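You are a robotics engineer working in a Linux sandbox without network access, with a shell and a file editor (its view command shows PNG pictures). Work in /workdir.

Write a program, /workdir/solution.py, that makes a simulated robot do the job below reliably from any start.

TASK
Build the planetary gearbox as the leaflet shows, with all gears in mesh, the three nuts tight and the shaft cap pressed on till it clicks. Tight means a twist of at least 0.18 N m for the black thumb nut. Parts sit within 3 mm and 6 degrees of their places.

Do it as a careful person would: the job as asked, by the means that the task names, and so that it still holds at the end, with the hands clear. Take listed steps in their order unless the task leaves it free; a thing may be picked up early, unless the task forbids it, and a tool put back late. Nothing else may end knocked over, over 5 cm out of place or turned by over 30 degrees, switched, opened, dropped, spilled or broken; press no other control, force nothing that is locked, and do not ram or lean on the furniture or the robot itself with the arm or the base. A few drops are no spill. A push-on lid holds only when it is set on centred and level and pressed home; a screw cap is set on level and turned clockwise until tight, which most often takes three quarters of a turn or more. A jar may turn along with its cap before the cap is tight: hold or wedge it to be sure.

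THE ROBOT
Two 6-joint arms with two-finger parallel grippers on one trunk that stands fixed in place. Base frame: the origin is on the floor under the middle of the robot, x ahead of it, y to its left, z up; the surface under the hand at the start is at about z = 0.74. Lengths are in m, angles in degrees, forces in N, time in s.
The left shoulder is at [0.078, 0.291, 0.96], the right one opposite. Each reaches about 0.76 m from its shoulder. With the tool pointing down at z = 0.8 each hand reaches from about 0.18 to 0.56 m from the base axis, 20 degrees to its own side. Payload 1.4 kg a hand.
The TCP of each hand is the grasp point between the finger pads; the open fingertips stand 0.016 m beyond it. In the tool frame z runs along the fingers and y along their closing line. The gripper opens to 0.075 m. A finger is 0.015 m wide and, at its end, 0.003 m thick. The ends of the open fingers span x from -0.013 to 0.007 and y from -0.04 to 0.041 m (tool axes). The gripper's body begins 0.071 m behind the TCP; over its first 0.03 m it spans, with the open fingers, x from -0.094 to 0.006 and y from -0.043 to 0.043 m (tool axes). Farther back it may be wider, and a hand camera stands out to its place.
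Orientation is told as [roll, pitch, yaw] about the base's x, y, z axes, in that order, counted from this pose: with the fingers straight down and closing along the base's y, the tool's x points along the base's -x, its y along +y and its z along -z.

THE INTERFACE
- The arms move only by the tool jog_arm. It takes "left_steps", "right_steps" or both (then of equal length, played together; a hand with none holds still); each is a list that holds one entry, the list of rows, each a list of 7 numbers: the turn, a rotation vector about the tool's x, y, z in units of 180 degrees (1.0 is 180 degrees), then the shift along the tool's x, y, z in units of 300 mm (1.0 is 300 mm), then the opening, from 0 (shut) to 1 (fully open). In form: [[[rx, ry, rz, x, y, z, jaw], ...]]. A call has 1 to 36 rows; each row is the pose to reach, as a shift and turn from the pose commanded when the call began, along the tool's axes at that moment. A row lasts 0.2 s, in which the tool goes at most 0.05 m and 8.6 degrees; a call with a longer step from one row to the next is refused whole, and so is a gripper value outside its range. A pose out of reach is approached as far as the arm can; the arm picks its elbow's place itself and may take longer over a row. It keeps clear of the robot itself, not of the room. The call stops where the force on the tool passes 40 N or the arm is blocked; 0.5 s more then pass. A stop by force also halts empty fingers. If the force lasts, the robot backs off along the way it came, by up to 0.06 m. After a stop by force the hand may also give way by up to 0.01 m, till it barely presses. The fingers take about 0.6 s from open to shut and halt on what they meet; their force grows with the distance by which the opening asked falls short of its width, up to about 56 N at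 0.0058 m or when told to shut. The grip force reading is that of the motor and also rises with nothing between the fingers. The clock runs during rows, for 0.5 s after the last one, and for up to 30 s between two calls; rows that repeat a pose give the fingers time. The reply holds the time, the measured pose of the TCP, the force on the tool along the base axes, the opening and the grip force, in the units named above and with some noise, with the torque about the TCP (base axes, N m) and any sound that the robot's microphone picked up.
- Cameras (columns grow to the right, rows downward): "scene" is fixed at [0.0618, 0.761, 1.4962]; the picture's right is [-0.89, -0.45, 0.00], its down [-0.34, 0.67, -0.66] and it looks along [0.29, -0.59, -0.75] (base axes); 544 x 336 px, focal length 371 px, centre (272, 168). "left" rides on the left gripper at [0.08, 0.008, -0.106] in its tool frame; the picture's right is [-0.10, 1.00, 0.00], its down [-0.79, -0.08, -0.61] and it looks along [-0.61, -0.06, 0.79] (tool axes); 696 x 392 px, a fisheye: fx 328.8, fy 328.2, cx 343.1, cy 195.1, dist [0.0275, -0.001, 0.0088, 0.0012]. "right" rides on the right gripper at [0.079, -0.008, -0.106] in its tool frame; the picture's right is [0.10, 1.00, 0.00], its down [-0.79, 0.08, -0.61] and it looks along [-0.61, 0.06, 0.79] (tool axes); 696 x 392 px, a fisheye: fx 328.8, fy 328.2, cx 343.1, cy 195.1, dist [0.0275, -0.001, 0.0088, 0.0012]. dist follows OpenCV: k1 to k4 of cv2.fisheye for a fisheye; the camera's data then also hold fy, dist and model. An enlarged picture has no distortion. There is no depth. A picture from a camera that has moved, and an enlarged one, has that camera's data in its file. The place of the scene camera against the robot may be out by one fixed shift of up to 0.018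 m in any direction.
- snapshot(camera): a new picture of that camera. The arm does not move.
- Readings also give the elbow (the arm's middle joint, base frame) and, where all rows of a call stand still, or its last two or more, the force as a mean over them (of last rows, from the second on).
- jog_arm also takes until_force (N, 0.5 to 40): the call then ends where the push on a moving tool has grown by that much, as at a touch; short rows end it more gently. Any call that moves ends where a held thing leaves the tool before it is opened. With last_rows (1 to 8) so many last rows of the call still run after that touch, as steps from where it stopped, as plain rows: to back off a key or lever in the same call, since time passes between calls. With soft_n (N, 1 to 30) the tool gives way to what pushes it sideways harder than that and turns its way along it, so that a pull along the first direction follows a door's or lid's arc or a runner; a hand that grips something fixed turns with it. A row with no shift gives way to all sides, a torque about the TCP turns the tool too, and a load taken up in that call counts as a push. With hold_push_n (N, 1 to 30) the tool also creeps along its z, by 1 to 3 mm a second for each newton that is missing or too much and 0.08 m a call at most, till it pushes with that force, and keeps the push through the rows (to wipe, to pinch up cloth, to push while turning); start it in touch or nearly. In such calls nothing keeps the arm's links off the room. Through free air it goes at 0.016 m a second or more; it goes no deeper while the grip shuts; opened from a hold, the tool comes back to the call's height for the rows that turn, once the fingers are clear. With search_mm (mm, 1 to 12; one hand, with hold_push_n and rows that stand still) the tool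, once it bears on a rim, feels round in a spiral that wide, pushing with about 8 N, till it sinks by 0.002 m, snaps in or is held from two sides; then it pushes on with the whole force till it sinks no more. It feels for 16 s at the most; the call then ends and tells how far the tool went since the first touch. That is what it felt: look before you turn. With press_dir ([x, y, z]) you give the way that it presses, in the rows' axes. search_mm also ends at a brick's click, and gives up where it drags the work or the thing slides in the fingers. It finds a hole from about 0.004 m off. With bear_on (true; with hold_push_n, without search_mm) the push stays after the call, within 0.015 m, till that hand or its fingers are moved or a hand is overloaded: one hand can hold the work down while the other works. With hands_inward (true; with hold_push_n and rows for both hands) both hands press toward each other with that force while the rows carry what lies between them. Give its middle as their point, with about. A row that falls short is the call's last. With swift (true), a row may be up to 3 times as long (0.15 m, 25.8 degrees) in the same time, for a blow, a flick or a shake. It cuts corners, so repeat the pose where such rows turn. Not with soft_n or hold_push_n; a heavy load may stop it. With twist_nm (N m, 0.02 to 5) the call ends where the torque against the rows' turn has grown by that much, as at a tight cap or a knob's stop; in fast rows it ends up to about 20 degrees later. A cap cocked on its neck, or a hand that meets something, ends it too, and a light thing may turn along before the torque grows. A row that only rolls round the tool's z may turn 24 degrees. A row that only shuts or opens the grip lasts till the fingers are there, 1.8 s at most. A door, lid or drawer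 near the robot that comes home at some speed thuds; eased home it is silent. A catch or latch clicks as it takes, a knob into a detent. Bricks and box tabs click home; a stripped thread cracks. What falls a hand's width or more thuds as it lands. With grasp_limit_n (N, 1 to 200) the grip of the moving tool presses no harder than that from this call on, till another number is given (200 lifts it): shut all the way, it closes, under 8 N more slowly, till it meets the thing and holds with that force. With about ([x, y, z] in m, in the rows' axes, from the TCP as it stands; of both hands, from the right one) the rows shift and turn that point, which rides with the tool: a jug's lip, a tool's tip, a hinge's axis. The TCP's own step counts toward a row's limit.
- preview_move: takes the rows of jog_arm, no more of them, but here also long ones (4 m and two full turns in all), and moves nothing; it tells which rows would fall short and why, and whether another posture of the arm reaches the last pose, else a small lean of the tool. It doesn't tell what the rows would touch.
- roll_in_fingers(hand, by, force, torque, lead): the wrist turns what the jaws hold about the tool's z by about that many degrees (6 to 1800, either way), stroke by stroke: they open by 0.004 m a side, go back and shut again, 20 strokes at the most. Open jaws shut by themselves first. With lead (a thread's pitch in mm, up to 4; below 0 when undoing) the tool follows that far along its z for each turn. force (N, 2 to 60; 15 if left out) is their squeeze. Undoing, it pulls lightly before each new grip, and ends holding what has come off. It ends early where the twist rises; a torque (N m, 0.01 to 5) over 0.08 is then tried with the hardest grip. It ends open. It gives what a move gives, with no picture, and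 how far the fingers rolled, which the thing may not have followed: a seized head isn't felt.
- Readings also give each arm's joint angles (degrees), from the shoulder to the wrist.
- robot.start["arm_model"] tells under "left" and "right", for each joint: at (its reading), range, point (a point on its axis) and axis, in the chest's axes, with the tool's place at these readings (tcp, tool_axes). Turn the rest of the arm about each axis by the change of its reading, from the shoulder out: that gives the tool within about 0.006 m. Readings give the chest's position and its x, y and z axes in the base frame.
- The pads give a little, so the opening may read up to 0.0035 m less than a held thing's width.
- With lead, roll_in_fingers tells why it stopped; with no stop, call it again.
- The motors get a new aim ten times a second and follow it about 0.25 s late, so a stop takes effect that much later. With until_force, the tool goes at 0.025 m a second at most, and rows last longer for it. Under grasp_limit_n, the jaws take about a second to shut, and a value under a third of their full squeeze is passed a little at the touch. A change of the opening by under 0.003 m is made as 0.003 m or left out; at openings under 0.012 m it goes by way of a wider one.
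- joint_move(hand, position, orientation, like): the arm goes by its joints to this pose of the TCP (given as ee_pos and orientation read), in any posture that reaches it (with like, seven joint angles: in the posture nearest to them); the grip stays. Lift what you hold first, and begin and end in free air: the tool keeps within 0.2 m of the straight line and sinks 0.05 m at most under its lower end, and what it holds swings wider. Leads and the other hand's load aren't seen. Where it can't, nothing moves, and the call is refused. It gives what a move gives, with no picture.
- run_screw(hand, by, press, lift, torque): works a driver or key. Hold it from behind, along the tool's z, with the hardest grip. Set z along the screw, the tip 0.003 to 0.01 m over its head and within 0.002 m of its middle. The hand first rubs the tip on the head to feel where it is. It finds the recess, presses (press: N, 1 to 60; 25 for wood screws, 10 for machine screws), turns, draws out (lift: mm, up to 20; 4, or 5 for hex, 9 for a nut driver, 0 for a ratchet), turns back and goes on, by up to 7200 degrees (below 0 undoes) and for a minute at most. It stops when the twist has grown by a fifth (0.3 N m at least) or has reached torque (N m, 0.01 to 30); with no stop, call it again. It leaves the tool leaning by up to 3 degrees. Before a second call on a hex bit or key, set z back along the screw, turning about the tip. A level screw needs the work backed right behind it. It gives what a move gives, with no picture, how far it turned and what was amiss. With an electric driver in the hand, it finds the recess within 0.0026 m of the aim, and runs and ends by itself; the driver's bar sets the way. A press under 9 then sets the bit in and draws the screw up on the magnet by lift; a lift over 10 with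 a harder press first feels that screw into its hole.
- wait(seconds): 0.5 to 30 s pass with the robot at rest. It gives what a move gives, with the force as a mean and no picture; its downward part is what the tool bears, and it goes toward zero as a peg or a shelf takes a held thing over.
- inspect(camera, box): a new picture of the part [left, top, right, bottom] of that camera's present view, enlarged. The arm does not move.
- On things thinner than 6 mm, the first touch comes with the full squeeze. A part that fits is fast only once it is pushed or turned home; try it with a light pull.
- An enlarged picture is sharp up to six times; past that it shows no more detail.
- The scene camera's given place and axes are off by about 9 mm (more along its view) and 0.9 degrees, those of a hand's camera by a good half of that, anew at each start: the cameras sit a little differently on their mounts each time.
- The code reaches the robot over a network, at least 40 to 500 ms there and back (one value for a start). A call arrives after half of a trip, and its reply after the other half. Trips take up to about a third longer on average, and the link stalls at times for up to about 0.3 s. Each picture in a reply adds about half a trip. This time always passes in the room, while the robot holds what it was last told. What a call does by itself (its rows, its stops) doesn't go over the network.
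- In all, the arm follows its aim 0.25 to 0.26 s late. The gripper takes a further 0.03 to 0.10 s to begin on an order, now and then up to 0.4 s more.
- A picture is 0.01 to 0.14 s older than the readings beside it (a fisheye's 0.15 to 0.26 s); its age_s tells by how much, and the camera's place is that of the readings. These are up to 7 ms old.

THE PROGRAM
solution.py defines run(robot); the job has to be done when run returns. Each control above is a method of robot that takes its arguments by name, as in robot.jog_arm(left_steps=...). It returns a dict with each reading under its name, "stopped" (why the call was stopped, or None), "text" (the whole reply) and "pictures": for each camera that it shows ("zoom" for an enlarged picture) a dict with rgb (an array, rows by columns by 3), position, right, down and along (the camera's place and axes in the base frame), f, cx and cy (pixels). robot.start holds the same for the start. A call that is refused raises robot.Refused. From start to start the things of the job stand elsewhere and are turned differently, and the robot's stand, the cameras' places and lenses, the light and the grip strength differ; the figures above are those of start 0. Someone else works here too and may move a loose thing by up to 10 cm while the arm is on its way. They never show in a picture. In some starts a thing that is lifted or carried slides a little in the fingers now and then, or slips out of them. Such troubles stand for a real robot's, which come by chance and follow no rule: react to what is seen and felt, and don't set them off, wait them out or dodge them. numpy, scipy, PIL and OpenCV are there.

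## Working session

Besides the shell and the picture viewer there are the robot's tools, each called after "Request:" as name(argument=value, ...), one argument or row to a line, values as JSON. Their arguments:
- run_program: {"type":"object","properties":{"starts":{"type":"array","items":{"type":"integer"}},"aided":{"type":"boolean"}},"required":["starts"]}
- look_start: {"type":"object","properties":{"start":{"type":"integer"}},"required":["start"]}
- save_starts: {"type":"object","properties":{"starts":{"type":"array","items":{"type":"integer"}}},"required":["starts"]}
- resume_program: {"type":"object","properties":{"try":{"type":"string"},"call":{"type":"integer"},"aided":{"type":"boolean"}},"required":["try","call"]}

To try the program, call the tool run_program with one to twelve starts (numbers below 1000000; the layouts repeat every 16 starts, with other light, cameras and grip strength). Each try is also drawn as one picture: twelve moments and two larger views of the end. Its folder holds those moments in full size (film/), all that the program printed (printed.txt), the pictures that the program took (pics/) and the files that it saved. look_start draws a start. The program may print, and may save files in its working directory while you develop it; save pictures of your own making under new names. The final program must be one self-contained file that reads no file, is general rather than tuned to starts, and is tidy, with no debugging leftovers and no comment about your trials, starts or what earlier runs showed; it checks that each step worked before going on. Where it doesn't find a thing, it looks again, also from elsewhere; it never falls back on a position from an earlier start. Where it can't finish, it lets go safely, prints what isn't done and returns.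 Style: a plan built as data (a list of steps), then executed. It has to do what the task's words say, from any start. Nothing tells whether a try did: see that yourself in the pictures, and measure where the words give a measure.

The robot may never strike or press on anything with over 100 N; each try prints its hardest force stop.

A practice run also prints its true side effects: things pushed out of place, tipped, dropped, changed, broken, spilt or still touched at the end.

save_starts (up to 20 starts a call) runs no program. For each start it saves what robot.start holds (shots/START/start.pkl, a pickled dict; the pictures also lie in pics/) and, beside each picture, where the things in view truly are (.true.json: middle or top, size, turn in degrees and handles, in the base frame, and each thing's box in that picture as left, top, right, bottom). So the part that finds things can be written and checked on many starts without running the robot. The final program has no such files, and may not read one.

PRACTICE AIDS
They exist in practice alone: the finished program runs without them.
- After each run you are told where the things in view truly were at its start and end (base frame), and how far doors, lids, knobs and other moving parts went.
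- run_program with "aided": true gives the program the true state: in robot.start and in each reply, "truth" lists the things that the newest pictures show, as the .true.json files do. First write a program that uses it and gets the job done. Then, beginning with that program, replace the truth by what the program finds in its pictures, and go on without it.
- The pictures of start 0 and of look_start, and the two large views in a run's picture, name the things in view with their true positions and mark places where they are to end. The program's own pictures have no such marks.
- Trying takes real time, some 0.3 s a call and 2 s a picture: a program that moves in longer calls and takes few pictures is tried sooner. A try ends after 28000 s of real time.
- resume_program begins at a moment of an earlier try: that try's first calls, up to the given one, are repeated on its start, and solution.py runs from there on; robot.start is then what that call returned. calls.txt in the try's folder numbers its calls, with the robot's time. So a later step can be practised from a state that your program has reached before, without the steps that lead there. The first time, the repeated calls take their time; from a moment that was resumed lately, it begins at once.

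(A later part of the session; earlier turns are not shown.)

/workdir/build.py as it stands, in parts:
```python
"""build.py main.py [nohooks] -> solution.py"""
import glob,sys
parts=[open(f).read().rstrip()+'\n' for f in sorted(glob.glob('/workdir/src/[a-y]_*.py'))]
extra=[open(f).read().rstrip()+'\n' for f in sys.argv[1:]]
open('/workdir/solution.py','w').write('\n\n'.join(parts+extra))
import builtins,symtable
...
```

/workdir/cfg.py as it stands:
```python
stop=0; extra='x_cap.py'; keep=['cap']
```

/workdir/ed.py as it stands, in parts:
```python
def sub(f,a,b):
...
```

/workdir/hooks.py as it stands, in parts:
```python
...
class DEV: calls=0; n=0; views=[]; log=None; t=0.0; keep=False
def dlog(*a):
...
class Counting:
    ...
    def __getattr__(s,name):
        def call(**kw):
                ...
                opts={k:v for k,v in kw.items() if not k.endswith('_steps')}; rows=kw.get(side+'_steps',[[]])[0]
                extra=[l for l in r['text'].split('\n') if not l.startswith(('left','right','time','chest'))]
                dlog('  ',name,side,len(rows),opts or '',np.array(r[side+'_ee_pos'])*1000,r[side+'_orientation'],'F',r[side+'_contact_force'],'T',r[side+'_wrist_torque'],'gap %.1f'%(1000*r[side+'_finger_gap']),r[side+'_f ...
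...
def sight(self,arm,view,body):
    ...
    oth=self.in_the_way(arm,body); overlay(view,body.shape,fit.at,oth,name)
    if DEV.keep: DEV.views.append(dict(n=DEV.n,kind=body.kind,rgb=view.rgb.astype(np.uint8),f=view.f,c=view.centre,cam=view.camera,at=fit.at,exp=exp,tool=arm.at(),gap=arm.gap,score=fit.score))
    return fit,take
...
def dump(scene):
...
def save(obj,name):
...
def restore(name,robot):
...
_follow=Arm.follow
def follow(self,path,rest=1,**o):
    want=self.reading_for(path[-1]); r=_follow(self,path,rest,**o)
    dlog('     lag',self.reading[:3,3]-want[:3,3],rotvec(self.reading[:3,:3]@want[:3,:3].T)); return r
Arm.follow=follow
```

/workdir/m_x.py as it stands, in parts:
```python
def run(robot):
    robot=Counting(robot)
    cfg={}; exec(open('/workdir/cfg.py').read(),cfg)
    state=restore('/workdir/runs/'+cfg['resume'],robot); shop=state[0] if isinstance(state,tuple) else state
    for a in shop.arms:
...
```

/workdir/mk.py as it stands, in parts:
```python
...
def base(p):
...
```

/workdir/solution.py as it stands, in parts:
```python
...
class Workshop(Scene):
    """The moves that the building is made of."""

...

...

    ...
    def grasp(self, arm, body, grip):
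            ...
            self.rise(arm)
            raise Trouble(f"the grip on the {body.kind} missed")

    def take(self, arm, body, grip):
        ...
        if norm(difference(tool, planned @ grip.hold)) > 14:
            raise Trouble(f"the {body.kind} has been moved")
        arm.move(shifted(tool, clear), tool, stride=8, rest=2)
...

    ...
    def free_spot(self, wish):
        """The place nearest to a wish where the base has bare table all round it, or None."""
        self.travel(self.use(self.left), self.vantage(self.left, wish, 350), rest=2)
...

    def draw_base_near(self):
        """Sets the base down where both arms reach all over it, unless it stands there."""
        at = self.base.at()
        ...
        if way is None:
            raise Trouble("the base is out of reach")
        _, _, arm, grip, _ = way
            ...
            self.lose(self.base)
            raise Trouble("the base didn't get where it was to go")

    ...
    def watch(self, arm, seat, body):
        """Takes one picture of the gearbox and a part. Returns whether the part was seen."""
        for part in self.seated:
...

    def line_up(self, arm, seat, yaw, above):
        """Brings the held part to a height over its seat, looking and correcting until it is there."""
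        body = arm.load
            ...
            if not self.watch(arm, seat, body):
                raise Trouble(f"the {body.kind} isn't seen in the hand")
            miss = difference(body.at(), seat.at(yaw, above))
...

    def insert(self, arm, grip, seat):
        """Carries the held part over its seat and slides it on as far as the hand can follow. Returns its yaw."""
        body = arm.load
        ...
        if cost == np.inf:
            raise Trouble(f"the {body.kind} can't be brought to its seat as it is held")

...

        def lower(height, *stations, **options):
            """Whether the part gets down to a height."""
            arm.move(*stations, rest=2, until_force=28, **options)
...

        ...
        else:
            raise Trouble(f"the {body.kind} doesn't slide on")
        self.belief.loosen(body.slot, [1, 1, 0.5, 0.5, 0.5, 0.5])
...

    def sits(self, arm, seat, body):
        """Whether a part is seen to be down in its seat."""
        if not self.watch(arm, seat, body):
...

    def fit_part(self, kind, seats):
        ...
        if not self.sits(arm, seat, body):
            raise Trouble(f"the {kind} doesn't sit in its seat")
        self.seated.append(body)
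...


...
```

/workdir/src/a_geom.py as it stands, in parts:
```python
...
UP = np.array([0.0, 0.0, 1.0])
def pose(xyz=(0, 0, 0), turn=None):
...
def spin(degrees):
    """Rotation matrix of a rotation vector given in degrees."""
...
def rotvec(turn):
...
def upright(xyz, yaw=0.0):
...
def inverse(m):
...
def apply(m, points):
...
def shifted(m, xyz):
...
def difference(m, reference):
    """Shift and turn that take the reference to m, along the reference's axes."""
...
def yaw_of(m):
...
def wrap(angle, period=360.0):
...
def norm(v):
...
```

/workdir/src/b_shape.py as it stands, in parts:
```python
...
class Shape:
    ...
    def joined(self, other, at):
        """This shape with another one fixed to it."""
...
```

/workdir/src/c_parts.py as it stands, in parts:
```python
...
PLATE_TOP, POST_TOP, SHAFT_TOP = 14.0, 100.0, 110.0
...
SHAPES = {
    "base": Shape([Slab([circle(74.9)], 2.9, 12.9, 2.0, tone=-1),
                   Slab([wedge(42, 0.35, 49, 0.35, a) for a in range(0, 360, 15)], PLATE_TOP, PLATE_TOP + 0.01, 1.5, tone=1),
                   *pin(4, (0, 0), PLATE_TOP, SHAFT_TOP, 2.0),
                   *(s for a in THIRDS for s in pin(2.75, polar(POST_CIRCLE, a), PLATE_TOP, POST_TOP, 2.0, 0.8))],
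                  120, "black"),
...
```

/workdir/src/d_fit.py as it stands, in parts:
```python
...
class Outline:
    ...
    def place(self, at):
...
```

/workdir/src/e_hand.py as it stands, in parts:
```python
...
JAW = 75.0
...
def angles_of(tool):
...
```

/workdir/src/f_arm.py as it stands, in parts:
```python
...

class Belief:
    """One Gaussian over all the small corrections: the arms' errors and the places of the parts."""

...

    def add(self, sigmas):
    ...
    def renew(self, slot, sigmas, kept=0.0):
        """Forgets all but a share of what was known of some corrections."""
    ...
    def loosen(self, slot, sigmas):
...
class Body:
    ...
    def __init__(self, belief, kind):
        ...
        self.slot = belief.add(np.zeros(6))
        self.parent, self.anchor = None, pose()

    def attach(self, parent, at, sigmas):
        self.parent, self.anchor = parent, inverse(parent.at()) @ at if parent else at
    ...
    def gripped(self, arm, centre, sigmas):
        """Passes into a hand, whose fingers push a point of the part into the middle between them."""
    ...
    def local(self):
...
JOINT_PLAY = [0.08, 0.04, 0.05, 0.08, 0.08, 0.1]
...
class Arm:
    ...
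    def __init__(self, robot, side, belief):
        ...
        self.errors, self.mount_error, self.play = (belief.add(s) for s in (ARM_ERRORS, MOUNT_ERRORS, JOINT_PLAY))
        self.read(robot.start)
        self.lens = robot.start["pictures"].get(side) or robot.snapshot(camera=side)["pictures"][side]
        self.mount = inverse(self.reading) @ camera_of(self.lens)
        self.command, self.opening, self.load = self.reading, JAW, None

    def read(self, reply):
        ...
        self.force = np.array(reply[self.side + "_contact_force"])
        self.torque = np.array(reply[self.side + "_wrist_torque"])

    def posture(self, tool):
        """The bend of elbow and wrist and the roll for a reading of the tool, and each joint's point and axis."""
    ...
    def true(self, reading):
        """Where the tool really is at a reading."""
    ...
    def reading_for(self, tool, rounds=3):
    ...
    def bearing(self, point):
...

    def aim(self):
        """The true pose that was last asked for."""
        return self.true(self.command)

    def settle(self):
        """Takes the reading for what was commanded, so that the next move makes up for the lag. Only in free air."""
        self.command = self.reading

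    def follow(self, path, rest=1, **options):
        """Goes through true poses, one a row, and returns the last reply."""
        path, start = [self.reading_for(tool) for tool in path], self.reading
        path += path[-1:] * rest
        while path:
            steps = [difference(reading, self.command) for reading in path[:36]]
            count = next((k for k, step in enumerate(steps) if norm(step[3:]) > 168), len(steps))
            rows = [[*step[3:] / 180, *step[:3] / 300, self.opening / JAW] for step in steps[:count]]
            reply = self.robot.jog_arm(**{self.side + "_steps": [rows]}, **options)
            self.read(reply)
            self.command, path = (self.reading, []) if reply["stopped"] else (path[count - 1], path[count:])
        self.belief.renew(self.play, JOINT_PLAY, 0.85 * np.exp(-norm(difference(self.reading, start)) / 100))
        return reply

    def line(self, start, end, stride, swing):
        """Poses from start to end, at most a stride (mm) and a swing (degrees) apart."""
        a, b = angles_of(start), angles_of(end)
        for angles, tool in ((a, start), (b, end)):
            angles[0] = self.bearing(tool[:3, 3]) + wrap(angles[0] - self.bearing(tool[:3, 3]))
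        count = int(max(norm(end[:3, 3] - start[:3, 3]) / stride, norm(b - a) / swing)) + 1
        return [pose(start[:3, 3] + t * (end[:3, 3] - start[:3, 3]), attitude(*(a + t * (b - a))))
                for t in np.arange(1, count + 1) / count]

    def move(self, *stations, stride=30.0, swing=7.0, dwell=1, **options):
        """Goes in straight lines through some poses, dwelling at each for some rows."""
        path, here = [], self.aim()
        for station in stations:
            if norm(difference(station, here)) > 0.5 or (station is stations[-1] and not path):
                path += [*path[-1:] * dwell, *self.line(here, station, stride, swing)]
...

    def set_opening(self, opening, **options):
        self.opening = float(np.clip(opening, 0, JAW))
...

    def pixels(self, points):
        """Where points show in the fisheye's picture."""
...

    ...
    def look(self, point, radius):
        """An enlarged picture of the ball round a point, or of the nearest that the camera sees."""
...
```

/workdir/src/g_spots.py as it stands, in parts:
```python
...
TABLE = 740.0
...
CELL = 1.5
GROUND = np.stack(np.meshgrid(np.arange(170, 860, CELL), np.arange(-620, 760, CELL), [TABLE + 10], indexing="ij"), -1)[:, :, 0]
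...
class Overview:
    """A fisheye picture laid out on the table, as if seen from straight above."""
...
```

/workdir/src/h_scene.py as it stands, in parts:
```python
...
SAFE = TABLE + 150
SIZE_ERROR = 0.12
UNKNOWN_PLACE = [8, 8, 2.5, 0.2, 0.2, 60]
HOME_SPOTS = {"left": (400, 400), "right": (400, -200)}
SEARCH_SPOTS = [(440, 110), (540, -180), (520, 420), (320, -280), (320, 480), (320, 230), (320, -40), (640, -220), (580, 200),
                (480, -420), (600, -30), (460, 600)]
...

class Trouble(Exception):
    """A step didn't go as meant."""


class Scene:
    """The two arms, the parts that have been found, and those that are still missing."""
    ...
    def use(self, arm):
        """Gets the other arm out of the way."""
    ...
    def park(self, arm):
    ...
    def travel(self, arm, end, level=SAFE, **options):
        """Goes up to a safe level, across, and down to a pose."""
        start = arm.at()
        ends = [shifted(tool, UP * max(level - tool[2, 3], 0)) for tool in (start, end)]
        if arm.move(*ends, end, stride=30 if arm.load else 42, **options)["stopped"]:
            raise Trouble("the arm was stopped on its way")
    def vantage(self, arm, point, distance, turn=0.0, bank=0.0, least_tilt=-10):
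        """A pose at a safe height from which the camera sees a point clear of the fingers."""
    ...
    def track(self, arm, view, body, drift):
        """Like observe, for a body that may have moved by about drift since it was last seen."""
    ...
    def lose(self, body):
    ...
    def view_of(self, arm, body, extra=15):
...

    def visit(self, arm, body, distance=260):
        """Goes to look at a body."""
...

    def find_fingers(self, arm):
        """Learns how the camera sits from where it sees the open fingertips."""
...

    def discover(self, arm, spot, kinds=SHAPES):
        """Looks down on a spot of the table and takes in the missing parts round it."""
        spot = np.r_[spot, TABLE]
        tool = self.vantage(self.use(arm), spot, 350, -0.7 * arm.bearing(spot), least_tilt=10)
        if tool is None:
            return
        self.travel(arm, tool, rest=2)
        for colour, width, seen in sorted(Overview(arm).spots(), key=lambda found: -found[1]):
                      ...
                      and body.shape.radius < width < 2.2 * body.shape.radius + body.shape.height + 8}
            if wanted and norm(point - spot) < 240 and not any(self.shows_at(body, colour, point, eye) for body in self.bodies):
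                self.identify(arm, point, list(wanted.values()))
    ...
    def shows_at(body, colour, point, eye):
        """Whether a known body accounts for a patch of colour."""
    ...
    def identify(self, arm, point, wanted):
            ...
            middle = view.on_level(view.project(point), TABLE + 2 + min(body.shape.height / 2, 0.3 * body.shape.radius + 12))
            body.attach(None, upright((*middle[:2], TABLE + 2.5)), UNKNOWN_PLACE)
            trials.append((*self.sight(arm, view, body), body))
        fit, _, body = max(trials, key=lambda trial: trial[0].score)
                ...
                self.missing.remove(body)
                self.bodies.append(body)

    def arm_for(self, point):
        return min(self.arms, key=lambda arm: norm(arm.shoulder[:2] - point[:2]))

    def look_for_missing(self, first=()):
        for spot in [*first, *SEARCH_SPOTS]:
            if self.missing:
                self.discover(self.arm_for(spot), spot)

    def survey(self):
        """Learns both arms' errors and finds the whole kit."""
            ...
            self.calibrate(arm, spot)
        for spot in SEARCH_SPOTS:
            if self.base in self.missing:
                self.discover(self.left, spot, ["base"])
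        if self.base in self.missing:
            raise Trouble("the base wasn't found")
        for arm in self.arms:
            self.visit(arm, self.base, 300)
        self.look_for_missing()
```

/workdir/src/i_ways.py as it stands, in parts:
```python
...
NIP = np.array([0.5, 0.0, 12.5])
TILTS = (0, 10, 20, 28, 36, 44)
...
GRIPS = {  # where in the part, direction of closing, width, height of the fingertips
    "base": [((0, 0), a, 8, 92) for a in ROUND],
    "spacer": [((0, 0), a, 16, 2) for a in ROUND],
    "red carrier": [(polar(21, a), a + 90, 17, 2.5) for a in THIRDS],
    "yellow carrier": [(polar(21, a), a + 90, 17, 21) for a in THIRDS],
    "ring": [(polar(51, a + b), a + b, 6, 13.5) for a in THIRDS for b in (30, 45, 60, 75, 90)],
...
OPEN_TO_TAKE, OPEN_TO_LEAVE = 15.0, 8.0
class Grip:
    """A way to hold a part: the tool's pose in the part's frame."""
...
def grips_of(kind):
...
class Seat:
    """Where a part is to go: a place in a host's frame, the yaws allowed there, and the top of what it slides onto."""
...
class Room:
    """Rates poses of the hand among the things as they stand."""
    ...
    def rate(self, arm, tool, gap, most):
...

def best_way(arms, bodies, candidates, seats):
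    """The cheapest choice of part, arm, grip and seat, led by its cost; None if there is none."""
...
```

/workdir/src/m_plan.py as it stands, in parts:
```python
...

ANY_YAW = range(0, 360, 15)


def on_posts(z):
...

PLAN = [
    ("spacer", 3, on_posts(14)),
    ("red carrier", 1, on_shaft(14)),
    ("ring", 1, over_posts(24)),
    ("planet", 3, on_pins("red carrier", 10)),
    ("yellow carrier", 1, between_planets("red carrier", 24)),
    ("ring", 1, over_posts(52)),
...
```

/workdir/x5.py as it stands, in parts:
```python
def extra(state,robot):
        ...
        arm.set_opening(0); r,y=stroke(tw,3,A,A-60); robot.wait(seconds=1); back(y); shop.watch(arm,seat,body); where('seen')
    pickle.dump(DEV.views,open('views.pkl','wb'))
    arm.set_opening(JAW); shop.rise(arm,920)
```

```bash
cd /workdir && cp -r src src_v1 && cat > e1.py <<'EOF'
from ed import *
# ---- arm
sub('src/h_scene.py','''class Trouble(Exception):
    """A step didn't go as meant."""


''','')
sub('src/f_arm.py','''class Belief:''','''class Trouble(Exception):
    """A step didn't go as meant."""


class Belief:''')
sub('src/f_arm.py','''        self.parent, self.anchor = None, pose()
''','''        self.parent, self.anchor, self.home = None, pose(), None
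''')
sub('src/f_arm.py','''        self.read(robot.start)
''','''        self.heard = []
        self.read(robot.start)
''')
sub('src/f_arm.py','''        self.command, self.opening, self.load = self.reading, JAW, None
''','''        self.command, self.trim, self.opening = self.reading, np.zeros(3), JAW
        self.load, self.grip = None, None
''')
sub('src/f_arm.py','''        self.torque = np.array(reply[self.side + "_wrist_torque"])
''','''        self.torque = np.array(reply[self.side + "_wrist_torque"])
        self.heard += [line for line in reply["text"].splitlines() if line.startswith("heard")]
''')
s=open('src/f_arm.py').read()
i=s.index('    def aim(self)'); j=s.index('    def line(self')
s=s[:i]+'''    def aim(self):
        """The true pose that was last asked for."""
        return self.true(shifted(self.command, -self.trim))

    def make_up_for_lag(self):
        """Aims the next moves off to the side by most of the lag that the arm shows in free air."""
        self.trim = self.trim + 0.7 * (self.command[:3, 3] - self.trim - self.reading[:3, 3]) * (1, 1, 0)

    def holds(self, width):
        return 0.85 * width - 3 < self.gap < 1.1 * width + 2

    def follow(self, path, rest=1, **options):
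        """Goes through true poses and openings of the fingers, one a row, and returns the last reply."""
        start, reading, aims = self.reading, self.command, []
        for entry in [*path, *path[-1:] * rest]:
            if np.isscalar(entry):
                self.opening = float(np.clip(entry, 0, JAW))
            else:
                reading = shifted(self.reading_for(entry), self.trim)
            aims.append((reading, self.opening))
        while aims:
            steps = [(difference(reading, self.command), opening) for reading, opening in aims[:36]]
            count = next((k for k, (step, _) in enumerate(steps) if norm(step[3:]) > 168), len(steps))
            rows = [[*step[3:] / 180, *step[:3] / 300, opening / JAW] for step, opening in steps[:count]]
            reply = self.robot.jog_arm(**{self.side + "_steps": [rows]}, **options)
            self.read(reply)
            self.command, aims = (self.reading, []) if reply["stopped"] else (aims[count - 1][0], aims[count:])
        if norm(difference(self.reading, self.command)) > 14 and norm(self.force) < 12:
            self.command = self.reading
        way = norm(difference(self.reading, start))
        self.belief.renew(self.play, JOINT_PLAY, np.exp(-min(way, 0.16 * 10) / 10 - way / 100))
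        if self.load and self.opening == 0 and self.gap < 0.85 * self.grip.width - 3:
            raise Trouble(f"the {self.load.kind} has slipped from the fingers")
        return reply

'''.replace("np.exp(-min(way, 0.16 * 10) / 10 - way / 100)","0.85 * np.exp(-way / 100)")+s[j:]
i=s.index('    def set_opening'); j=s.index('    def pixels')
s=s[:i]+'''    def set_opening(self, opening):
        self.follow([opening], rest=0)

'''+s[j:]
s=s.replace('''        way = norm(difference(self.reading, start))
        self.belief.renew(self.play, JOINT_PLAY, 0.85 * np.exp(-way / 100))''','''        self.belief.renew(self.play, JOINT_PLAY, 0.85 * np.exp(-norm(difference(self.reading, start)) / 100))''')
open('src/f_arm.py','w').write(s)

# ---- scene
sub('src/h_scene.py','''        start = arm.at()
        ends = [shifted(tool, UP * max(level - tool[2, 3], 0)) for tool in (start, end)]
''','''        ends = [shifted(tool, UP * max(level - tool[2, 3], 0)) for tool in (arm.at(), end)]
        arm.trim = np.zeros(3)
''')
s=open('src/h_scene.py').read()
i=s.index('    def visit(self'); j=s.index('    def find_fingers')
s=s[:i]+'''    def visit(self, arm, body, drift, distance=260, turn=0.0):
        """Goes to look at a body. Returns whether it was seen."""
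        tool = self.vantage(arm, apply(body.at(), UP * body.shape.height / 3), distance, turn)
        if tool is not None:
            self.travel(self.use(arm), tool, rest=2)
        return tool is not None and self.track(arm, self.view_of(arm, body, 30), body, drift)

    def locate(self, body, drift):
        """Looks for a body about where it should be, from several sides; if that fails, it counts as missing."""
        arms = sorted(self.arms, key=lambda arm: norm(arm.shoulder - body.at()[:3, 3]) - 150 * (arm is self.working))
        if not any(self.visit(arm, body, drift, 240, turn) for arm in arms for turn in (0, 60, -60)):
            self.lose(body)
        return body in self.bodies

'''+s[j:]
s=s.replace('''            self.visit(arm, self.base, 300)''','''            self.visit(arm, self.base, PUSHED, 300)''')
s=s.replace('''UNKNOWN_PLACE = [8, 8, 2.5, 0.2, 0.2, 60]
''','''UNKNOWN_PLACE = [8, 8, 2.5, 0.2, 0.2, 60]  # sigmas of shift and turn
PUSHED = [8, 8, 0.5, 0.1, 0.1, 10]
''')
s=s.replace('''    def discover(self, arm, spot, kinds=SHAPES):''','''    def discover(self, arm, spot, kinds=SHAPES, turn=0.0):''')
s=s.replace('''350, -0.7 * arm.bearing(spot), least_tilt=10)
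        if tool is None:
            return
        self.travel(arm, tool, rest=2)''','''350, turn - 0.7 * arm.bearing(spot), least_tilt=10)
        if tool is None:
            return
        self.travel(self.use(arm), tool, rest=2)''').replace("tool = self.vantage(self.use(arm), spot, 350","tool = self.vantage(arm, spot, 350")
s=s.replace('''            if wanted and norm(point - spot) < 240 and not any(self.shows_at(body, colour, point, eye) for body in self.bodies):''',
'''            known = "base" not in wanted and any(self.shows_at(body, colour, point, eye) for body in self.bodies)
            if wanted and not known and norm(point - spot) < 240:''')
s=s.replace('''            body.attach(None, upright((*middle[:2], TABLE + 2.5)), UNKNOWN_PLACE)
''','''            body.attach(None, upright((*middle[:2], TABLE + 2.5), yaw_of(body.at())), UNKNOWN_PLACE)
''')
s=s.replace('''                self.bodies.append(body)
''','''                self.bodies.append(body)
                body.home = body.local() if body.home is None else body.home
''')
i=s.index('    def look_for_missing'); j=s.index('    def survey')
s=s[:i]+'''    def look_for(self, kinds, turn=0.0):
        """Searches the table for the missing parts of some kinds, first where they were last."""
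        lasts = [body.at()[:2, 3] for body in self.missing if body.kind in kinds and body.home is not None]
        for spot in [*lasts, *sorted(SEARCH_SPOTS, key=lambda spot: norm(lasts[0] - spot) if lasts else 0)]:
            if any(body.kind in kinds for body in self.missing):
                self.discover(self.left if spot is SEARCH_SPOTS[0] else self.arm_for(spot), spot, kinds, turn)

    def find(self, kind):
        """Makes sure that every part of a kind is known, searching from other sides if need be."""
        for turn in (0, 50, -50):
            self.look_for([kind], turn)
        if any(body.kind == kind for body in self.missing):
            raise Trouble(f"a {kind} isn't to be found")

'''.replace("self.left if spot is SEARCH_SPOTS[0] else self.arm_for(spot)","self.arm_for(spot)")+s[j:]
s=s.replace('''        for spot in SEARCH_SPOTS:
            if self.base in self.missing:
                self.discover(self.left, spot, ["base"])
        if self.base in self.missing:
            raise Trouble("the base wasn't found")
''','''        self.find("base")
''').replace("        self.look_for_missing()\n","        self.look_for(SHAPES)\n")
open('src/h_scene.py','w').write(s)

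# ---- ways
s=open('src/i_ways.py').read()
i=s.index('def best_way')
s=s[:i]+'''def takings(arms, bodies, candidates):
    """The ways to take one of some parts, cheapest first: cost, part, arm and grip."""
    room, found = Room(bodies), []
    for body, arm in itertools.product(candidates, arms):
        at = body.at()
        for grip in grips_of(body.kind) if norm(at[:2, 3] - arm.shoulder[:2]) < 720 else ():
            cost = ((grip.tilt - 10) / 12) ** 2 + room.rate(arm, at @ grip.hold, grip.width + OPEN_TO_TAKE, 1.0)[0]
            found += [(cost, body, arm, grip)] if cost < np.inf else []
    return sorted(found, key=lambda taking: taking[0])


def best_way(arms, bodies, candidates, seats):
    """The cheapest choice of part, arm, grip and seat; None if there is none."""
    room, least, best = Room([body for body in bodies if body not in candidates]), np.inf, None
    for cost, body, arm, grip in takings(arms, bodies, candidates):
        for seat in seats if cost < least else ():
            total = cost + room.landing(arm, grip.hold, grip.width, seat)[0]
            if total < least:
                least, best = total, (body, arm, grip, seat)
    dlog("WAY", best and (best[0].kind, best[1].side, best[2].tilt), "cost %.1f" % least)
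    return best
'''
open('src/i_ways.py','w').write(s)
sub('hooks.py',"if not l.startswith(('left','right','time','chest'))]","if not l.startswith(('left_','right_','time','chest','left joints allow','right joints allow'))]")
EOF
python e1.py
cat > src/j_work.py <<'EOF'
# ------------------------------------------------------------------ taking parts and putting them in their seats

IN_HAND = [0.5, 0.5, 0.4, 0.7, 0.7, 1.5]
SLID = [3, 3, 3, 5, 5, 5]
SEATED = [0.3, 0.3, 0.25, 0.3, 0.3, 0.3]
UNSEATED = [0.5, 0.5, 6, 3, 3, 10]
TURNING = ("red carrier", "yellow carrier", "planet", "sun", "crank", "nut", "cap")
HOPS = [(0, 0), (0, 0), (-2, 0), (2, 0), (0, 2), (0, -2), (-4, 0), (4, 0)]  # ahead and aside, where a hole is missed
ANY_YAW = range(0, 360, 15)
SLOW = 12.0


class Workshop(Scene):
    """The moves that the building is made of."""

    def __init__(self, robot, kinds):
        super().__init__(robot, kinds)
        self.seated, self.vacant = [], []

    def rise(self, arm, level=SAFE):
        tool = arm.at()
        if tool[2, 3] < level - 2:
            arm.move(shifted(tool, UP * (level - tool[2, 3])), stride=SLOW, rest=2)

    def grasp(self, arm, body, grip):
        """Looks at a part from just above, goes down and shuts the fingers on it."""
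        self.use(arm).opening = grip.width + OPEN_TO_TAKE
        planned, clear = body.at(), UP * (body.shape.height - grip.tips + 12)
        self.travel(arm, shifted(planned @ grip.hold, clear + 12 * UP), rest=2)
        if not self.track(arm, self.view_of(arm, body, 25), body, PUSHED):
            self.locate(body, PUSHED)
            raise Trouble(f"the {body.kind} isn't seen where it was")
        tool = body.at() @ grip.hold
        if norm(difference(tool, planned @ grip.hold)) > 14:
            raise Trouble(f"the {body.kind} has been moved")
        arm.move(shifted(tool, clear), tool, stride=8, rest=2, until_force=30)
        arm.set_opening(0)
        if not arm.holds(grip.width) or abs(arm.at()[2, 3] - tool[2, 3]) > 5:
            arm.set_opening(grip.width + OPEN_TO_TAKE)
            self.rise(arm)
            self.belief.loosen(body.slot, PUSHED)
            raise Trouble(f"the grip on the {body.kind} missed")

    def take(self, arm, body, grip):
        self.grasp(arm, body, grip)
        body.gripped(arm, apply(grip.hold, NIP), IN_HAND)
        arm.load, arm.grip = body, grip

    def carry(self, arm, to):
        """Takes the held part up over all things, and across until it hangs over a pose."""
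        over_all = TABLE + SHAFT_TOP + 12
        self.rise(arm, arm.at()[2, 3] + over_all - arm.load.at()[2, 3])
        self.travel(arm, shifted(to, UP * (over_all - to[2, 3])) @ inverse(arm.load.local()), rest=2)

    def let_go(self, arm, host, at, sigmas):
        body, arm.load = arm.load, None
        arm.set_opening(arm.grip.width + OPEN_TO_LEAVE)
        body.attach(host, at, sigmas)
        self.rise(arm)

    def spare_seats(self, body):
        """The places on the table where parts have lain that are free and have room for this one."""
        others = [other for other in self.bodies if other is not body]
        return [Seat(None, home[:3, 3], ANY_YAW if radius > body.shape.radius + 5 else [yaw_of(home)], home[2, 3])
                for home, radius in [(body.home, body.shape.radius), *self.vacant] if radius >= body.shape.radius
                and not any(norm(other.at()[:2, 3] - home[:2, 3]) < min(radius, other.shape.radius) + 15 for other in others)]

    def put_aside(self, arm, seats):
        """Sets the held part down on the table, in the easiest of some places."""
        body = arm.load
        room = Room([other for other in self.bodies if other is not body])
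        rated = [(*room.landing(arm, inverse(body.local()), arm.grip.width, seat), seat) for seat in seats]
        cost, yaw, _, seat = min(rated, key=lambda entry: entry[0], default=(np.inf, 0, 0, None))
        if cost == np.inf:
            raise Trouble(f"there is no place to put the {body.kind} down")
        self.carry(arm, seat.at(yaw))
        arm.move(seat.at(yaw, 14) @ inverse(body.local()), stride=20)
        arm.move(seat.at(yaw, -1) @ inverse(body.local()), stride=3, rest=2, until_force=20)
        self.let_go(arm, None, seat.at(yaw), [3, 3, 1, 0.2, 0.2, 5])

    def free_spot(self, wish):
        """The place nearest to a wish where the base has bare table all round it, or None."""
        self.travel(self.use(self.left), self.vantage(self.left, wish, 350), rest=2)
        overview = Overview(self.left)
        hues = cv2.medianBlur(overview.rgb, 9) + 1.0
        hues /= hues.sum(2, keepdims=True)
        from_base = norm(GROUND[..., :2] - self.base.at()[:2, 3])
        around = overview.valid & (np.abs(from_base - 92) < 6)
        if not around.any():
            return None
        bare = (overview.valid & (norm(hues - np.median(hues[around], axis=0)) < 0.04)) | (from_base < 88)
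        room = CELL * cv2.distanceTransform(bare.astype(np.uint8), cv2.DIST_L2, 5)
        best = np.unravel_index((norm(GROUND - wish) + 6 * np.maximum(92 - room, 0)).argmin(), room.shape)
        return GROUND[best] if room[best] > 80 else None

    def draw_base_near(self):
        """Sets the base down where both arms reach all over it, unless it stands there."""
        at = self.base.at()
        nearest = min(body.home[0, 3] for body in self.bodies)
        wish = np.array([max(nearest + 35, 330), self.base.home[1, 3], TABLE])
        spot = self.free_spot(wish) if at[0, 3] > wish[0] + 25 or abs(at[1, 3] - wish[1]) > 40 else None
        if spot is None or norm(spot[:2] - at[:2, 3]) < 15:
            return
        seat = Seat(None, np.r_[spot[:2], at[2, 3]], [yaw_of(at)], at[2, 3])
        way = best_way(self.arms, self.bodies, [self.base], [seat])
        if way is None:
            raise Trouble("the base is out of reach")
        _, arm, grip, _ = way
        self.take(arm, self.base, grip)
        end = seat.at(seat.yaws[0]) @ grip.hold
        arm.move(shifted(arm.at(), 14 * UP), stride=5)
        arm.move(shifted(end, 12 * UP), stride=SLOW)
        arm.move(end, stride=3, rest=2)
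        at = self.base.at()
        self.let_go(arm, None, upright(np.r_[at[:2, 3], seat.place[2]], yaw_of(at)), [4, 4, 1, 0.15, 0.15, 3])
        if not self.locate(self.base, PUSHED):
            raise Trouble("the base didn't get where it was to go")

    def watch(self, arm, seat, body):
        """Takes one picture of the gearbox and a part. Returns whether the part was seen."""
        for part in self.seated:
            self.belief.loosen(part.slot, [0.05, 0.05, 0, 0, 0, 1.0 if part.kind in TURNING else 0.05])
        self.belief.loosen(self.base.slot, [0.3, 0.3, 0, 0, 0, 0.2])
        middle = 0.65 * apply(body.at(), UP * body.shape.height / 3) + 0.35 * apply(self.base.at(), 40 * UP)
        view = arm.look(middle, 80)
        if not self.track(arm, view, self.base, PUSHED):
            self.doubted = self.base
            raise Trouble("the gearbox isn't seen where it was")
        if seat.host is not self.base:
            self.track(arm, view, seat.host, [0, 0, 0, 0, 0, 15])
        return self.track(arm, view, body, SLID if body is arm.load else UNSEATED)

    def line_up(self, arm, seat, yaw, above):
        """Brings the held part to a height over its seat, looking and correcting until it is there."""
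        body = arm.load
        for attempt in range(4):
            if not self.watch(arm, seat, body):
                raise Trouble(f"the {body.kind} isn't seen in the hand")
            miss = difference(body.at(), seat.at(yaw, above))
            dlog("miss", miss)
            if norm(miss[:2]) < 0.9 + 0.2 * attempt and -2.5 < miss[2] < 4.5 and norm(miss[3:]) < 2:
                return
            if attempt:
                arm.make_up_for_lag()
            goal = seat.at(yaw, above) @ inverse(body.local())
            arm.move(shifted(goal, UP * max(miss[2], 0)), goal, stride=SLOW, rest=3)

    def insert(self, arm, seat):
        """Carries the held part over its seat and slides it on as far as the hand can follow. Returns its yaw."""
        body = arm.load
        room = Room([other for other in self.bodies if other is not body])
        cost, yaw, above = room.landing(arm, inverse(body.local()), arm.grip.width, seat)
        if cost == np.inf:
            raise Trouble(f"the {body.kind} can't be brought to its seat as it is held")

        def tool(height, turn=0.0):
            return seat.at(yaw + turn, height) @ inverse(body.local())

        def lower(height, *stations, **options):
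            """Whether the part gets down to a height."""
            arm.move(*stations, rest=2, until_force=28, **options)
            dlog("lower", height, difference(body.at(), seat.at(yaw, height)))
            return difference(body.at(), seat.at(yaw, height))[2] < 3

        self.carry(arm, seat.at(yaw))
        entered = max(above, seat.depth() - 8)
        for ahead, aside in HOPS:
            self.line_up(arm, seat, yaw, seat.depth() + 5)
            hop = spin(UP * angles_of(arm.at())[0]) @ (ahead, aside, 0)
            if lower(entered, shifted(tool(seat.depth() + 3), hop), shifted(tool(entered - 1), hop), stride=2.5):
                break
            arm.move(shifted(arm.aim(), UP * (seat.depth() + 7 - entered)), stride=5, rest=2)
        else:
            raise Trouble(f"the {body.kind} doesn't slide on")
        if entered > above + 1:
            self.belief.loosen(body.slot, [1, 1, 0.5, 0.5, 0.5, 0.5])
            self.watch(arm, seat, body)
            dlog("entered", difference(body.at(), seat.at(yaw, entered)))
            if not lower(above, tool(above), stride=5) and body.kind in TURNING:
                lower(above, *(tool(above + 2, turn) for turn in (-6, 6, -12, 12, 0)), tool(above), swing=3)
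        return yaw

    def sits(self, arm, seat, body):
        """Whether a part is seen to be down in its seat."""
        if not self.watch(arm, seat, body) and not self.locate(body, UNSEATED):
            return False
        miss = difference(body.at(), seat.at(yaw_of(body.local())))
        dlog("sits", body.kind, miss)
        return norm(miss[:2]) < 2.5 and -4 < miss[2] < 2.2 and norm(miss[3:5]) < 6

    def fit(self, kind, seats_of):
        """Takes a part of a kind and puts it into one of its seats that is still free."""
        self.find(kind)
        seats = [seat for seat in seats_of(self) if all(norm(body.at()[:3, 3] - seat.at(0)[:3, 3]) > 9
                                                        for body in self.seated if body.kind == kind)]
        loose = [body for body in self.bodies if body.kind == kind and body not in self.seated]
        body = min(loose, key=lambda body: norm(body.at()[:2, 3] - self.base.at()[:2, 3]))
        way = best_way(self.arms, self.bodies, [body], seats)
        if way is None:
            self.relay(body)
            raise Trouble(f"there was no direct way to bring the {kind} to its seat")
        _, arm, grip, seat = way
        self.take(arm, body, grip)
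        arm.heard.clear()
        yaw = self.insert(arm, seat)
        self.let_go(arm, seat.host, seat.at(yaw), np.add(SEATED, [0, 0, 0, 0, 0, 4 if kind in TURNING else 0]))
        if not self.sits(arm, seat, body):
            raise Trouble(f"the {kind} doesn't sit in its seat")
        self.seated.append(body)
        self.vacant.append((body.home, body.shape.radius))
        body.seat = seat
        if kind not in TURNING:
            self.base.shape = self.base.shape.joined(body.shape, upright(seat.place))
            self.bodies.remove(body)

    def relay(self, body):
        """Moves a part to a place where it is easier to take."""
        seats = [seat for seat in self.spare_seats(body) if norm(seat.place - body.at()[:3, 3]) > 20]
        way = best_way(self.arms, self.bodies, [body], seats)
        if way is not None:
            self.take(way[1], body, way[2])
            self.put_aside(way[1], [way[3]])

    def recover(self):
        """After a trouble: gets the hands empty and up, and makes sure of the gearbox."""
        arm = self.working
        if arm.load and not arm.holds(arm.grip.width):
            body, arm.load = arm.load, None
            body.attach(None, upright((*body.at()[:2, 3], TABLE), yaw_of(body.at())), UNKNOWN_PLACE)
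            self.lose(body)
        if arm.load:
            self.put_aside(arm, self.spare_seats(arm.load))
        arm.set_opening(max(arm.gap + OPEN_TO_LEAVE, 30))
        self.rise(arm)
        if self.base in self.missing or not self.locate(self.base, PUSHED):
            self.find("base")
EOF
sed -i '/self.doubted = self.base/d' src/j_work.py
cat > src/k_fasten.py <<'EOF'
# ------------------------------------------------------------------ nuts and cap

THREAD, PITCH = 6.0, 1.0  # how far a nut runs down its post, and how far in a turn
TWIST = 0.3  # N m
STROKE_STEP, LONGEST_STROKE, LAST_STROKES = 7.5, 165.0, 30.0
BEAR_DOWN = 11.0  # how far below a nut the hand aims to hold the gearbox still with its weight
OPEN_TO_SWING = 20.0


class Fitter(Workshop):
    """Adds the moves that make things fast."""

    def best_stroke(self, nut):
        """The arm, the grip and the falling yaws of the longest stroke round a nut."""
        room, seat = Room([body for body in self.bodies if body is not nut]), nut.seat
        xy, _, width, tips = GRIPS["nut"][0]
        strokes = []
        for arm, tilt in itertools.product(self.arms, TILTS[:5]):
            grip = Grip(xy, 90, width, tips, tilt)
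            yaws = arm.bearing(seat.at(0)[:3, 3]) - yaw_of(seat.at(0)) + np.arange(LONGEST_STROKE / 2, -90, -STROKE_STEP)
            free = [room.rate(arm, seat.at(yaw, -THREAD) @ grip.hold, width + OPEN_TO_SWING, 0.5)[0] < 2 for yaw in yaws]
            for is_free, run in itertools.groupby(zip(free, yaws), key=lambda pair: pair[0]):
                run = [yaw for _, yaw in run]
                if is_free and len(run) > 4:
                    strokes.append((len(run) - abs(tilt - 10) / 6 + (arm is self.working), arm, grip, run))
        if not strokes:
            raise Trouble("no hand has room to turn the nut")
        return max(strokes, key=lambda stroke: stroke[0])[1:]

    def tighten(self):
        """Turns the last nut down its thread, stroke by stroke, until it twice withstands the twist."""
        nut = self.seated[-1]
        seat, (arm, grip, yaws) = nut.seat, self.best_stroke(nut)
        dlog("STROKE", arm.side, grip.tilt, yaws[0], yaws[-1])

        def tool(yaw, above=0.0):
            return seat.at(yaw, nut.local()[2, 3] - seat.place[2] + above) @ grip.hold

        self.use(arm).opening = grip.width + OPEN_TO_SWING
        self.travel(arm, tool(yaws[0], 25), rest=2)
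        self.watch(arm, seat, nut)
        arm.move(tool(yaws[0]), stride=8, rest=2)
        withstood = 0
        for stroke in itertools.count():
            arm.set_opening(0)
            if not arm.holds(grip.width):
                raise Trouble("the grip on the nut missed")
            to_go = 360 * THREAD / PITCH - nut.wound
            last = withstood or to_go < 2 * STROKE_STEP
            if last:
                arm.move(tool(yaws[0], -BEAR_DOWN), stride=4, rest=2)
            ahead = [yaw for yaw in yaws[1:] if yaws[0] - yaw < (LAST_STROKES + 1 if last else to_go)]
            reply = arm.move(*(tool(yaw, -BEAR_DOWN if last else -1.5) for yaw in ahead),
                             swing=4 if last else 8, dwell=0, twist_nm=TWIST)
            turn = wrap(-yaw_of(inverse(seat.at(yaws[0])) @ arm.at() @ inverse(grip.hold)) - 90) + 90
            withstood = withstood + 1 if reply["stopped"] else 0
            dlog("stroke", stroke, "to go %.0f" % to_go, "by %.1f" % turn, withstood, reply["stopped"], nut.local()[2, 3])
            nut.wound += turn
            nut.anchor = nut.anchor @ upright(-UP * PITCH * turn / 360, -turn)
            back = [tool(yaw) for yaw in np.linspace(yaws[0] - turn, yaws[0], int(abs(turn) / 21) + 2)]
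            arm.follow([*back[:1] * (3 if last else 0), grip.width + OPEN_TO_SWING, *back[1:]], rest=2, swift=True)
            if last or stroke % 4 == 3:
                before = yaw_of(self.base.at())
                self.belief.loosen(nut.slot, [0, 0, 0.3, 0, 0, 9])
                self.watch(arm, seat, nut)
                withstood += wrap(before - yaw_of(self.base.at())) > 4
                if norm(difference(arm.aim(), tool(yaws[0]))) > 3:
                    arm.move(tool(yaws[0]), stride=8, rest=2)
            if withstood >= 2 or to_go < -540:
                break
        self.rise(arm)
        dlog("tight at", nut.local()[:3, 3])
        if withstood < 2 or nut.local()[2, 3] > seat.place[2] - THREAD + 1.5:
            raise Trouble("the nut doesn't come tight")

    def clicked(self):
        return any("snap" in sound or "click" in sound for arm in self.arms for sound in arm.heard)

    def press_cap(self):
        """Presses the cap, which rests on the shaft, straight down until it clicks."""
        cap = self.seated[-1]
        if self.clicked():
            return
        for _, _, arm, grip in takings(self.arms, self.bodies, [cap])[:1]:
            self.grasp(arm, cap, grip)
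            held = arm.at()
            for depth in (10, 16, 22):
                if not self.clicked():
                    arm.move(shifted(held, -depth * UP), stride=2.5, rest=3)
            arm.follow([*arm.line(arm.aim(), held, 5, 7), held, grip.width + OPEN_TO_LEAVE], rest=0)
            self.rise(arm)
        if not self.clicked():
            raise Trouble("the cap hasn't clicked")
EOF
python - <<'EOF'
from ed import *
sub('src/f_arm.py','''        self.parent, self.anchor, self.home = None, pose(), None
''','''        self.parent, self.anchor = None, pose()
        self.home, self.seat, self.wound = None, None, 0.0  # where it was found, where it sits, degrees screwed on
''')
s=open('src/m_plan.py').read().replace("ANY_YAW = range(0, 360, 15)\n\n","")
i=s.index('PLAN = [')
s=s[:i]+'''PLAN = [  # what is done, by which move, and with what
    ("finding the parts", Fitter.survey),
    ("standing the base within reach", Fitter.draw_base_near),
    *3 * [("a spacer on a post", Fitter.fit, "spacer", on_posts(14))],
    ("the red carrier on the shaft", Fitter.fit, "red carrier", on_shaft(14)),
    ("the lower ring gear", Fitter.fit, "ring", over_posts(24)),
    *3 * [("a lower planet", Fitter.fit, "planet", on_pins("red carrier", 10))],
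    ("the yellow carrier", Fitter.fit, "yellow carrier", between_planets("red carrier", 24)),
    ("the upper ring gear", Fitter.fit, "ring", over_posts(52)),
    *3 * [("an upper planet", Fitter.fit, "planet", on_pins("yellow carrier", 28))],
    ("the sun gear", Fitter.fit, "sun", between_planets("yellow carrier", 52)),
    ("the bridge", Fitter.fit, "bridge", over_posts(80)),
    *3 * [("a nut on a post", Fitter.fit, "nut", on_posts(94)), ("tightening a nut", Fitter.tighten)],
    ("the crank", Fitter.fit, "crank", on_hexagon),
    ("the cap on the shaft", Fitter.fit, "cap", on_shaft(99.5)),
    ("pressing the cap home", Fitter.press_cap),
]
KIT = ["base", *(step[2] for step in PLAN if step[1] is Fitter.fit)]
'''
open('src/m_plan.py','w').write(s)
EOF
cat > z_main.py <<'EOF'
ATTEMPTS = 6


def perform(shop, name, move, *details):
    """Does one step, setting things right and trying again after a trouble. Returns whether it is done."""
    for attempt in range(ATTEMPTS):
        try:
            if attempt:
                shop.recover()
            move(shop, *details)
            return True
        except (Trouble, shop.left.robot.Refused) as trouble:
            print(f"{name}: {trouble}")
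    return False


def run(robot):
    shop, steps = Fitter(robot, KIT), list(PLAN)
    while steps and perform(shop, *steps[0]):
        steps.pop(0)
    shop.leave()
    print("not done: " + ", ".join(step[0] for step in steps) if steps else "the gearbox is built")
EOF
cat >> src/j_work.py <<'EOF'

    def leave(self):
        """Puts down what is held and takes the hands clear."""
        arm = self.working
        try:
            if arm.load and arm.holds(arm.grip.width):
                self.put_aside(arm, self.spare_seats(arm.load))
        except Trouble as trouble:
            print(trouble)
        arm.load = None
        arm.set_opening(arm.gap + OPEN_TO_LEAVE)
        self.rise(arm)
        self.park(arm)
EOF
cat > m_dev.py <<'EOF'
import traceback
def truth_line():
    t=getattr(DEV,'truth',None)
    return '; '.join(f"{x['name']} {np.array(x.get('middle',x.get('top')))*1000}" for x in t) if t else ''
def run(robot):
    robot=Counting(robot)
    cfg=dict(resume=None,stop=99,extra=None,keep=(),attempts=4); exec(open('/workdir/cfg.py').read(),cfg); DEV.keep=cfg['keep']
    if cfg['resume']:
        shop=restore('/workdir/runs/'+cfg['resume'],robot)
        for a in shop.arms:
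            if a.side+'_ee_pos' in robot.start: a.read(robot.start)
        if cfg.get('fix'): exec(open('/workdir/'+cfg['fix']).read(),globals()); fix(shop)
    else: shop=Fitter(robot,KIT); shop.k=0
    ok=True
    while ok and shop.k<min(cfg['stop'],len(PLAN)):
        name,move,*details=PLAN[shop.k]; ok=False
        for attempt in range(getattr(shop,'attempt',0),cfg['attempts']):
            shop.attempt=attempt; save(shop,f'state_{shop.k:02d}_c{DEV.calls}.pkl'); dlog('STEP',shop.k,name,attempt or '')
            try:
                if attempt: shop.recover()
                move(shop,*details); ok=True; break
            except (Trouble,robot.Refused) as e:
                print(DEV.calls,name,':',e); dlog('TROUBLE',repr(e))
        shop.k+=ok; shop.attempt=0
        if shop.k==1: dump(shop)
    save(shop,f'state_{shop.k:02d}_c{DEV.calls}.pkl')
    if cfg['extra']: exec(open('/workdir/'+cfg['extra']).read(),globals()); extra(shop,robot)
    dump(shop); shop.leave()
    if DEV.keep: pickle.dump(DEV.views,open('views.pkl','wb'))
    print('steps done',shop.k,'of',len(PLAN),'cpu %.0f'%time.process_time())
EOF
python - <<'EOF'
from ed import *
sub('hooks.py',"    if DEV.keep: DEV.views","    if DEV.keep and body.kind in DEV.keep: DEV.views")
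sub('hooks.py',"want=self.reading_for(path[-1]); r=_follow(self,path,rest,**o)\n    dlog('     lag',self.reading[:3,3]-want[:3,3],rotvec(self.reading[:3,:3]@want[:3,:3].T)); return r",
 "r=_follow(self,path,rest,**o); want=self.command\n    if len(path)>1: dlog('     lag',self.reading[:3,3]-want[:3,3],rotvec(self.reading[:3,:3]@want[:3,:3].T),'trim',self.trim[:2])\n    return r")
s=open('build.py').read()
s=s.replace("extra=[open(f).read().rstrip()+'\\n' for f in sys.argv[1:]]","clean='--clean' in sys.argv\nextra=[open(f).read().rstrip()+'\\n' for f in sys.argv[1:] if f!='--clean']\nif clean: parts=[''.join(l for l in p.splitlines(True) if not l.strip().startswith('dlog(')) for p in parts]")
open('build.py','w').write(s)
EOF
echo "" > cfg.py; python build.py --clean z_main.py; python build.py hooks.py m_dev.py; ls -la runs/024_start17/*.pkl; du -sh runs/024_start17/*
```

```text
-rw-r--r-- 1 agent agent  1934939 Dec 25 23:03 runs/024_start17/cap_c100.pkl
-rw-r--r-- 1 agent agent  1934550 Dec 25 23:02 runs/024_start17/state_00_c85.pkl
-rw-r--r-- 1 agent agent 30535199 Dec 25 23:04 runs/024_start17/views.pkl
4.0K	runs/024_start17/calls.txt
1.9M	runs/024_start17/cap_c100.pkl
40K	runs/024_start17/dev.txt
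2.5M	runs/024_start17/film
1.4M	runs/024_start17/film.png
5.1M	runs/024_start17/fits
38M	runs/024_start17/pics
4.0K	runs/024_start17/printed.txt
76K	runs/024_start17/solution.py
1.9M	runs/024_start17/state_00_c85.pkl
30M	runs/024_start17/views.pkl
```

Request:
resume_program(
  try="014_start16",
  call=337,
)

```text
start 16: the program crashed; ended at 585 s after 0 calls; force stops 0; side effects: none; picture: runs/026_start16/film.png
truly, at the start (base frame, m): gearbox base middle [0.459, 0.153, 0.795], turned -80.0 degrees; red planet carrier middle [0.341, 0.321, 0.758], turned -81.0 degrees; yellow planet carrier middle [0.511, 0.327, 0.767], turned -106.0 degrees; ring gear middle [0.36, 0.48, 0.758], turned -119.0 degrees; planet gear middle [0.337, -0.01, 0.753], turned -90.0 degrees; planet gear middle [0.337, -0.078, 0.753], turned -73.0 degrees; planet gear middle [0.337, -0.146, 0.753], turned -56.0 degrees; ring gear middle [0.509, 0.492, 0.758], turned -91.0 degrees; planet gear middle [0.405, -0.014, 0.753], turned -81.0 degrees; planet gear middle [0.405, -0.082, 0.753], turned -64.0 degrees; planet gear middle [0.405, -0.15, 0.753], turned -47.0 degrees; sun gear middle [0.34, -0.22, 0.767], turned -90.0 degrees; gearbox bridge middle [0.512, -0.185, 0.748], turned -82.0 degrees; crank handle middle [0.551, -0.074, 0.76], turned -148.0 degrees; white spacer middle [0.404, 0.389, 0.749], turned -91.0 degrees; white spacer middle [0.425, 0.341, 0.749], turned -91.0 degrees
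truly, at the end (base frame, m): gearbox base middle [0.381, 0.15, 0.795], turned -80.0 degrees; red planet carrier middle [0.379, 0.143, 0.768], turned -19.0 degrees; yellow planet carrier middle [0.376, 0.155, 0.787], turned -135.0 degrees; ring gear middle [0.376, 0.156, 0.778], turned 40.0 degrees; planet gear middle [0.362, 0.172, 0.773], turned -53.0 degrees; planet gear middle [0.411, 0.156, 0.773], turned 7.0 degrees; planet gear middle [0.41, 0.158, 0.801], turned 27.0 degrees; ring gear middle [0.379, 0.142, 0.806], turned 160.0 degrees; planet gear middle [0.372, 0.121, 0.773], turned 68.0 degrees; planet gear middle [0.36, 0.171, 0.801], turned -31.0 degrees; planet gear middle [0.373, 0.121, 0.801], turned 89.0 degrees; sun gear middle [0.381, 0.15, 0.815], turned -119.0 degrees; gearbox bridge middle [0.396, 0.153, 0.824], turned -81.0 degrees; crank handle middle [0.551, -0.074, 0.76], turned -148.0 degrees; white spacer middle [0.36, 0.091, 0.759], turned 119.0 degrees; white spacer middle [0.342, 0.197, 0.759], turned -64.0 degrees
Traceback (most recent call last):
  File "solution.py", line 1699, in run
    if cfg.get('fix'): exec(open('/workdir/'+cfg['fix']).read(),globals()); fix(shop)
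                                                                            ~~~^^^^^^
  File "<string>", line 10, in fix
AttributeError: 'Fitter' object has no attribute 'loose'. Did you mean: 'lose'?
```

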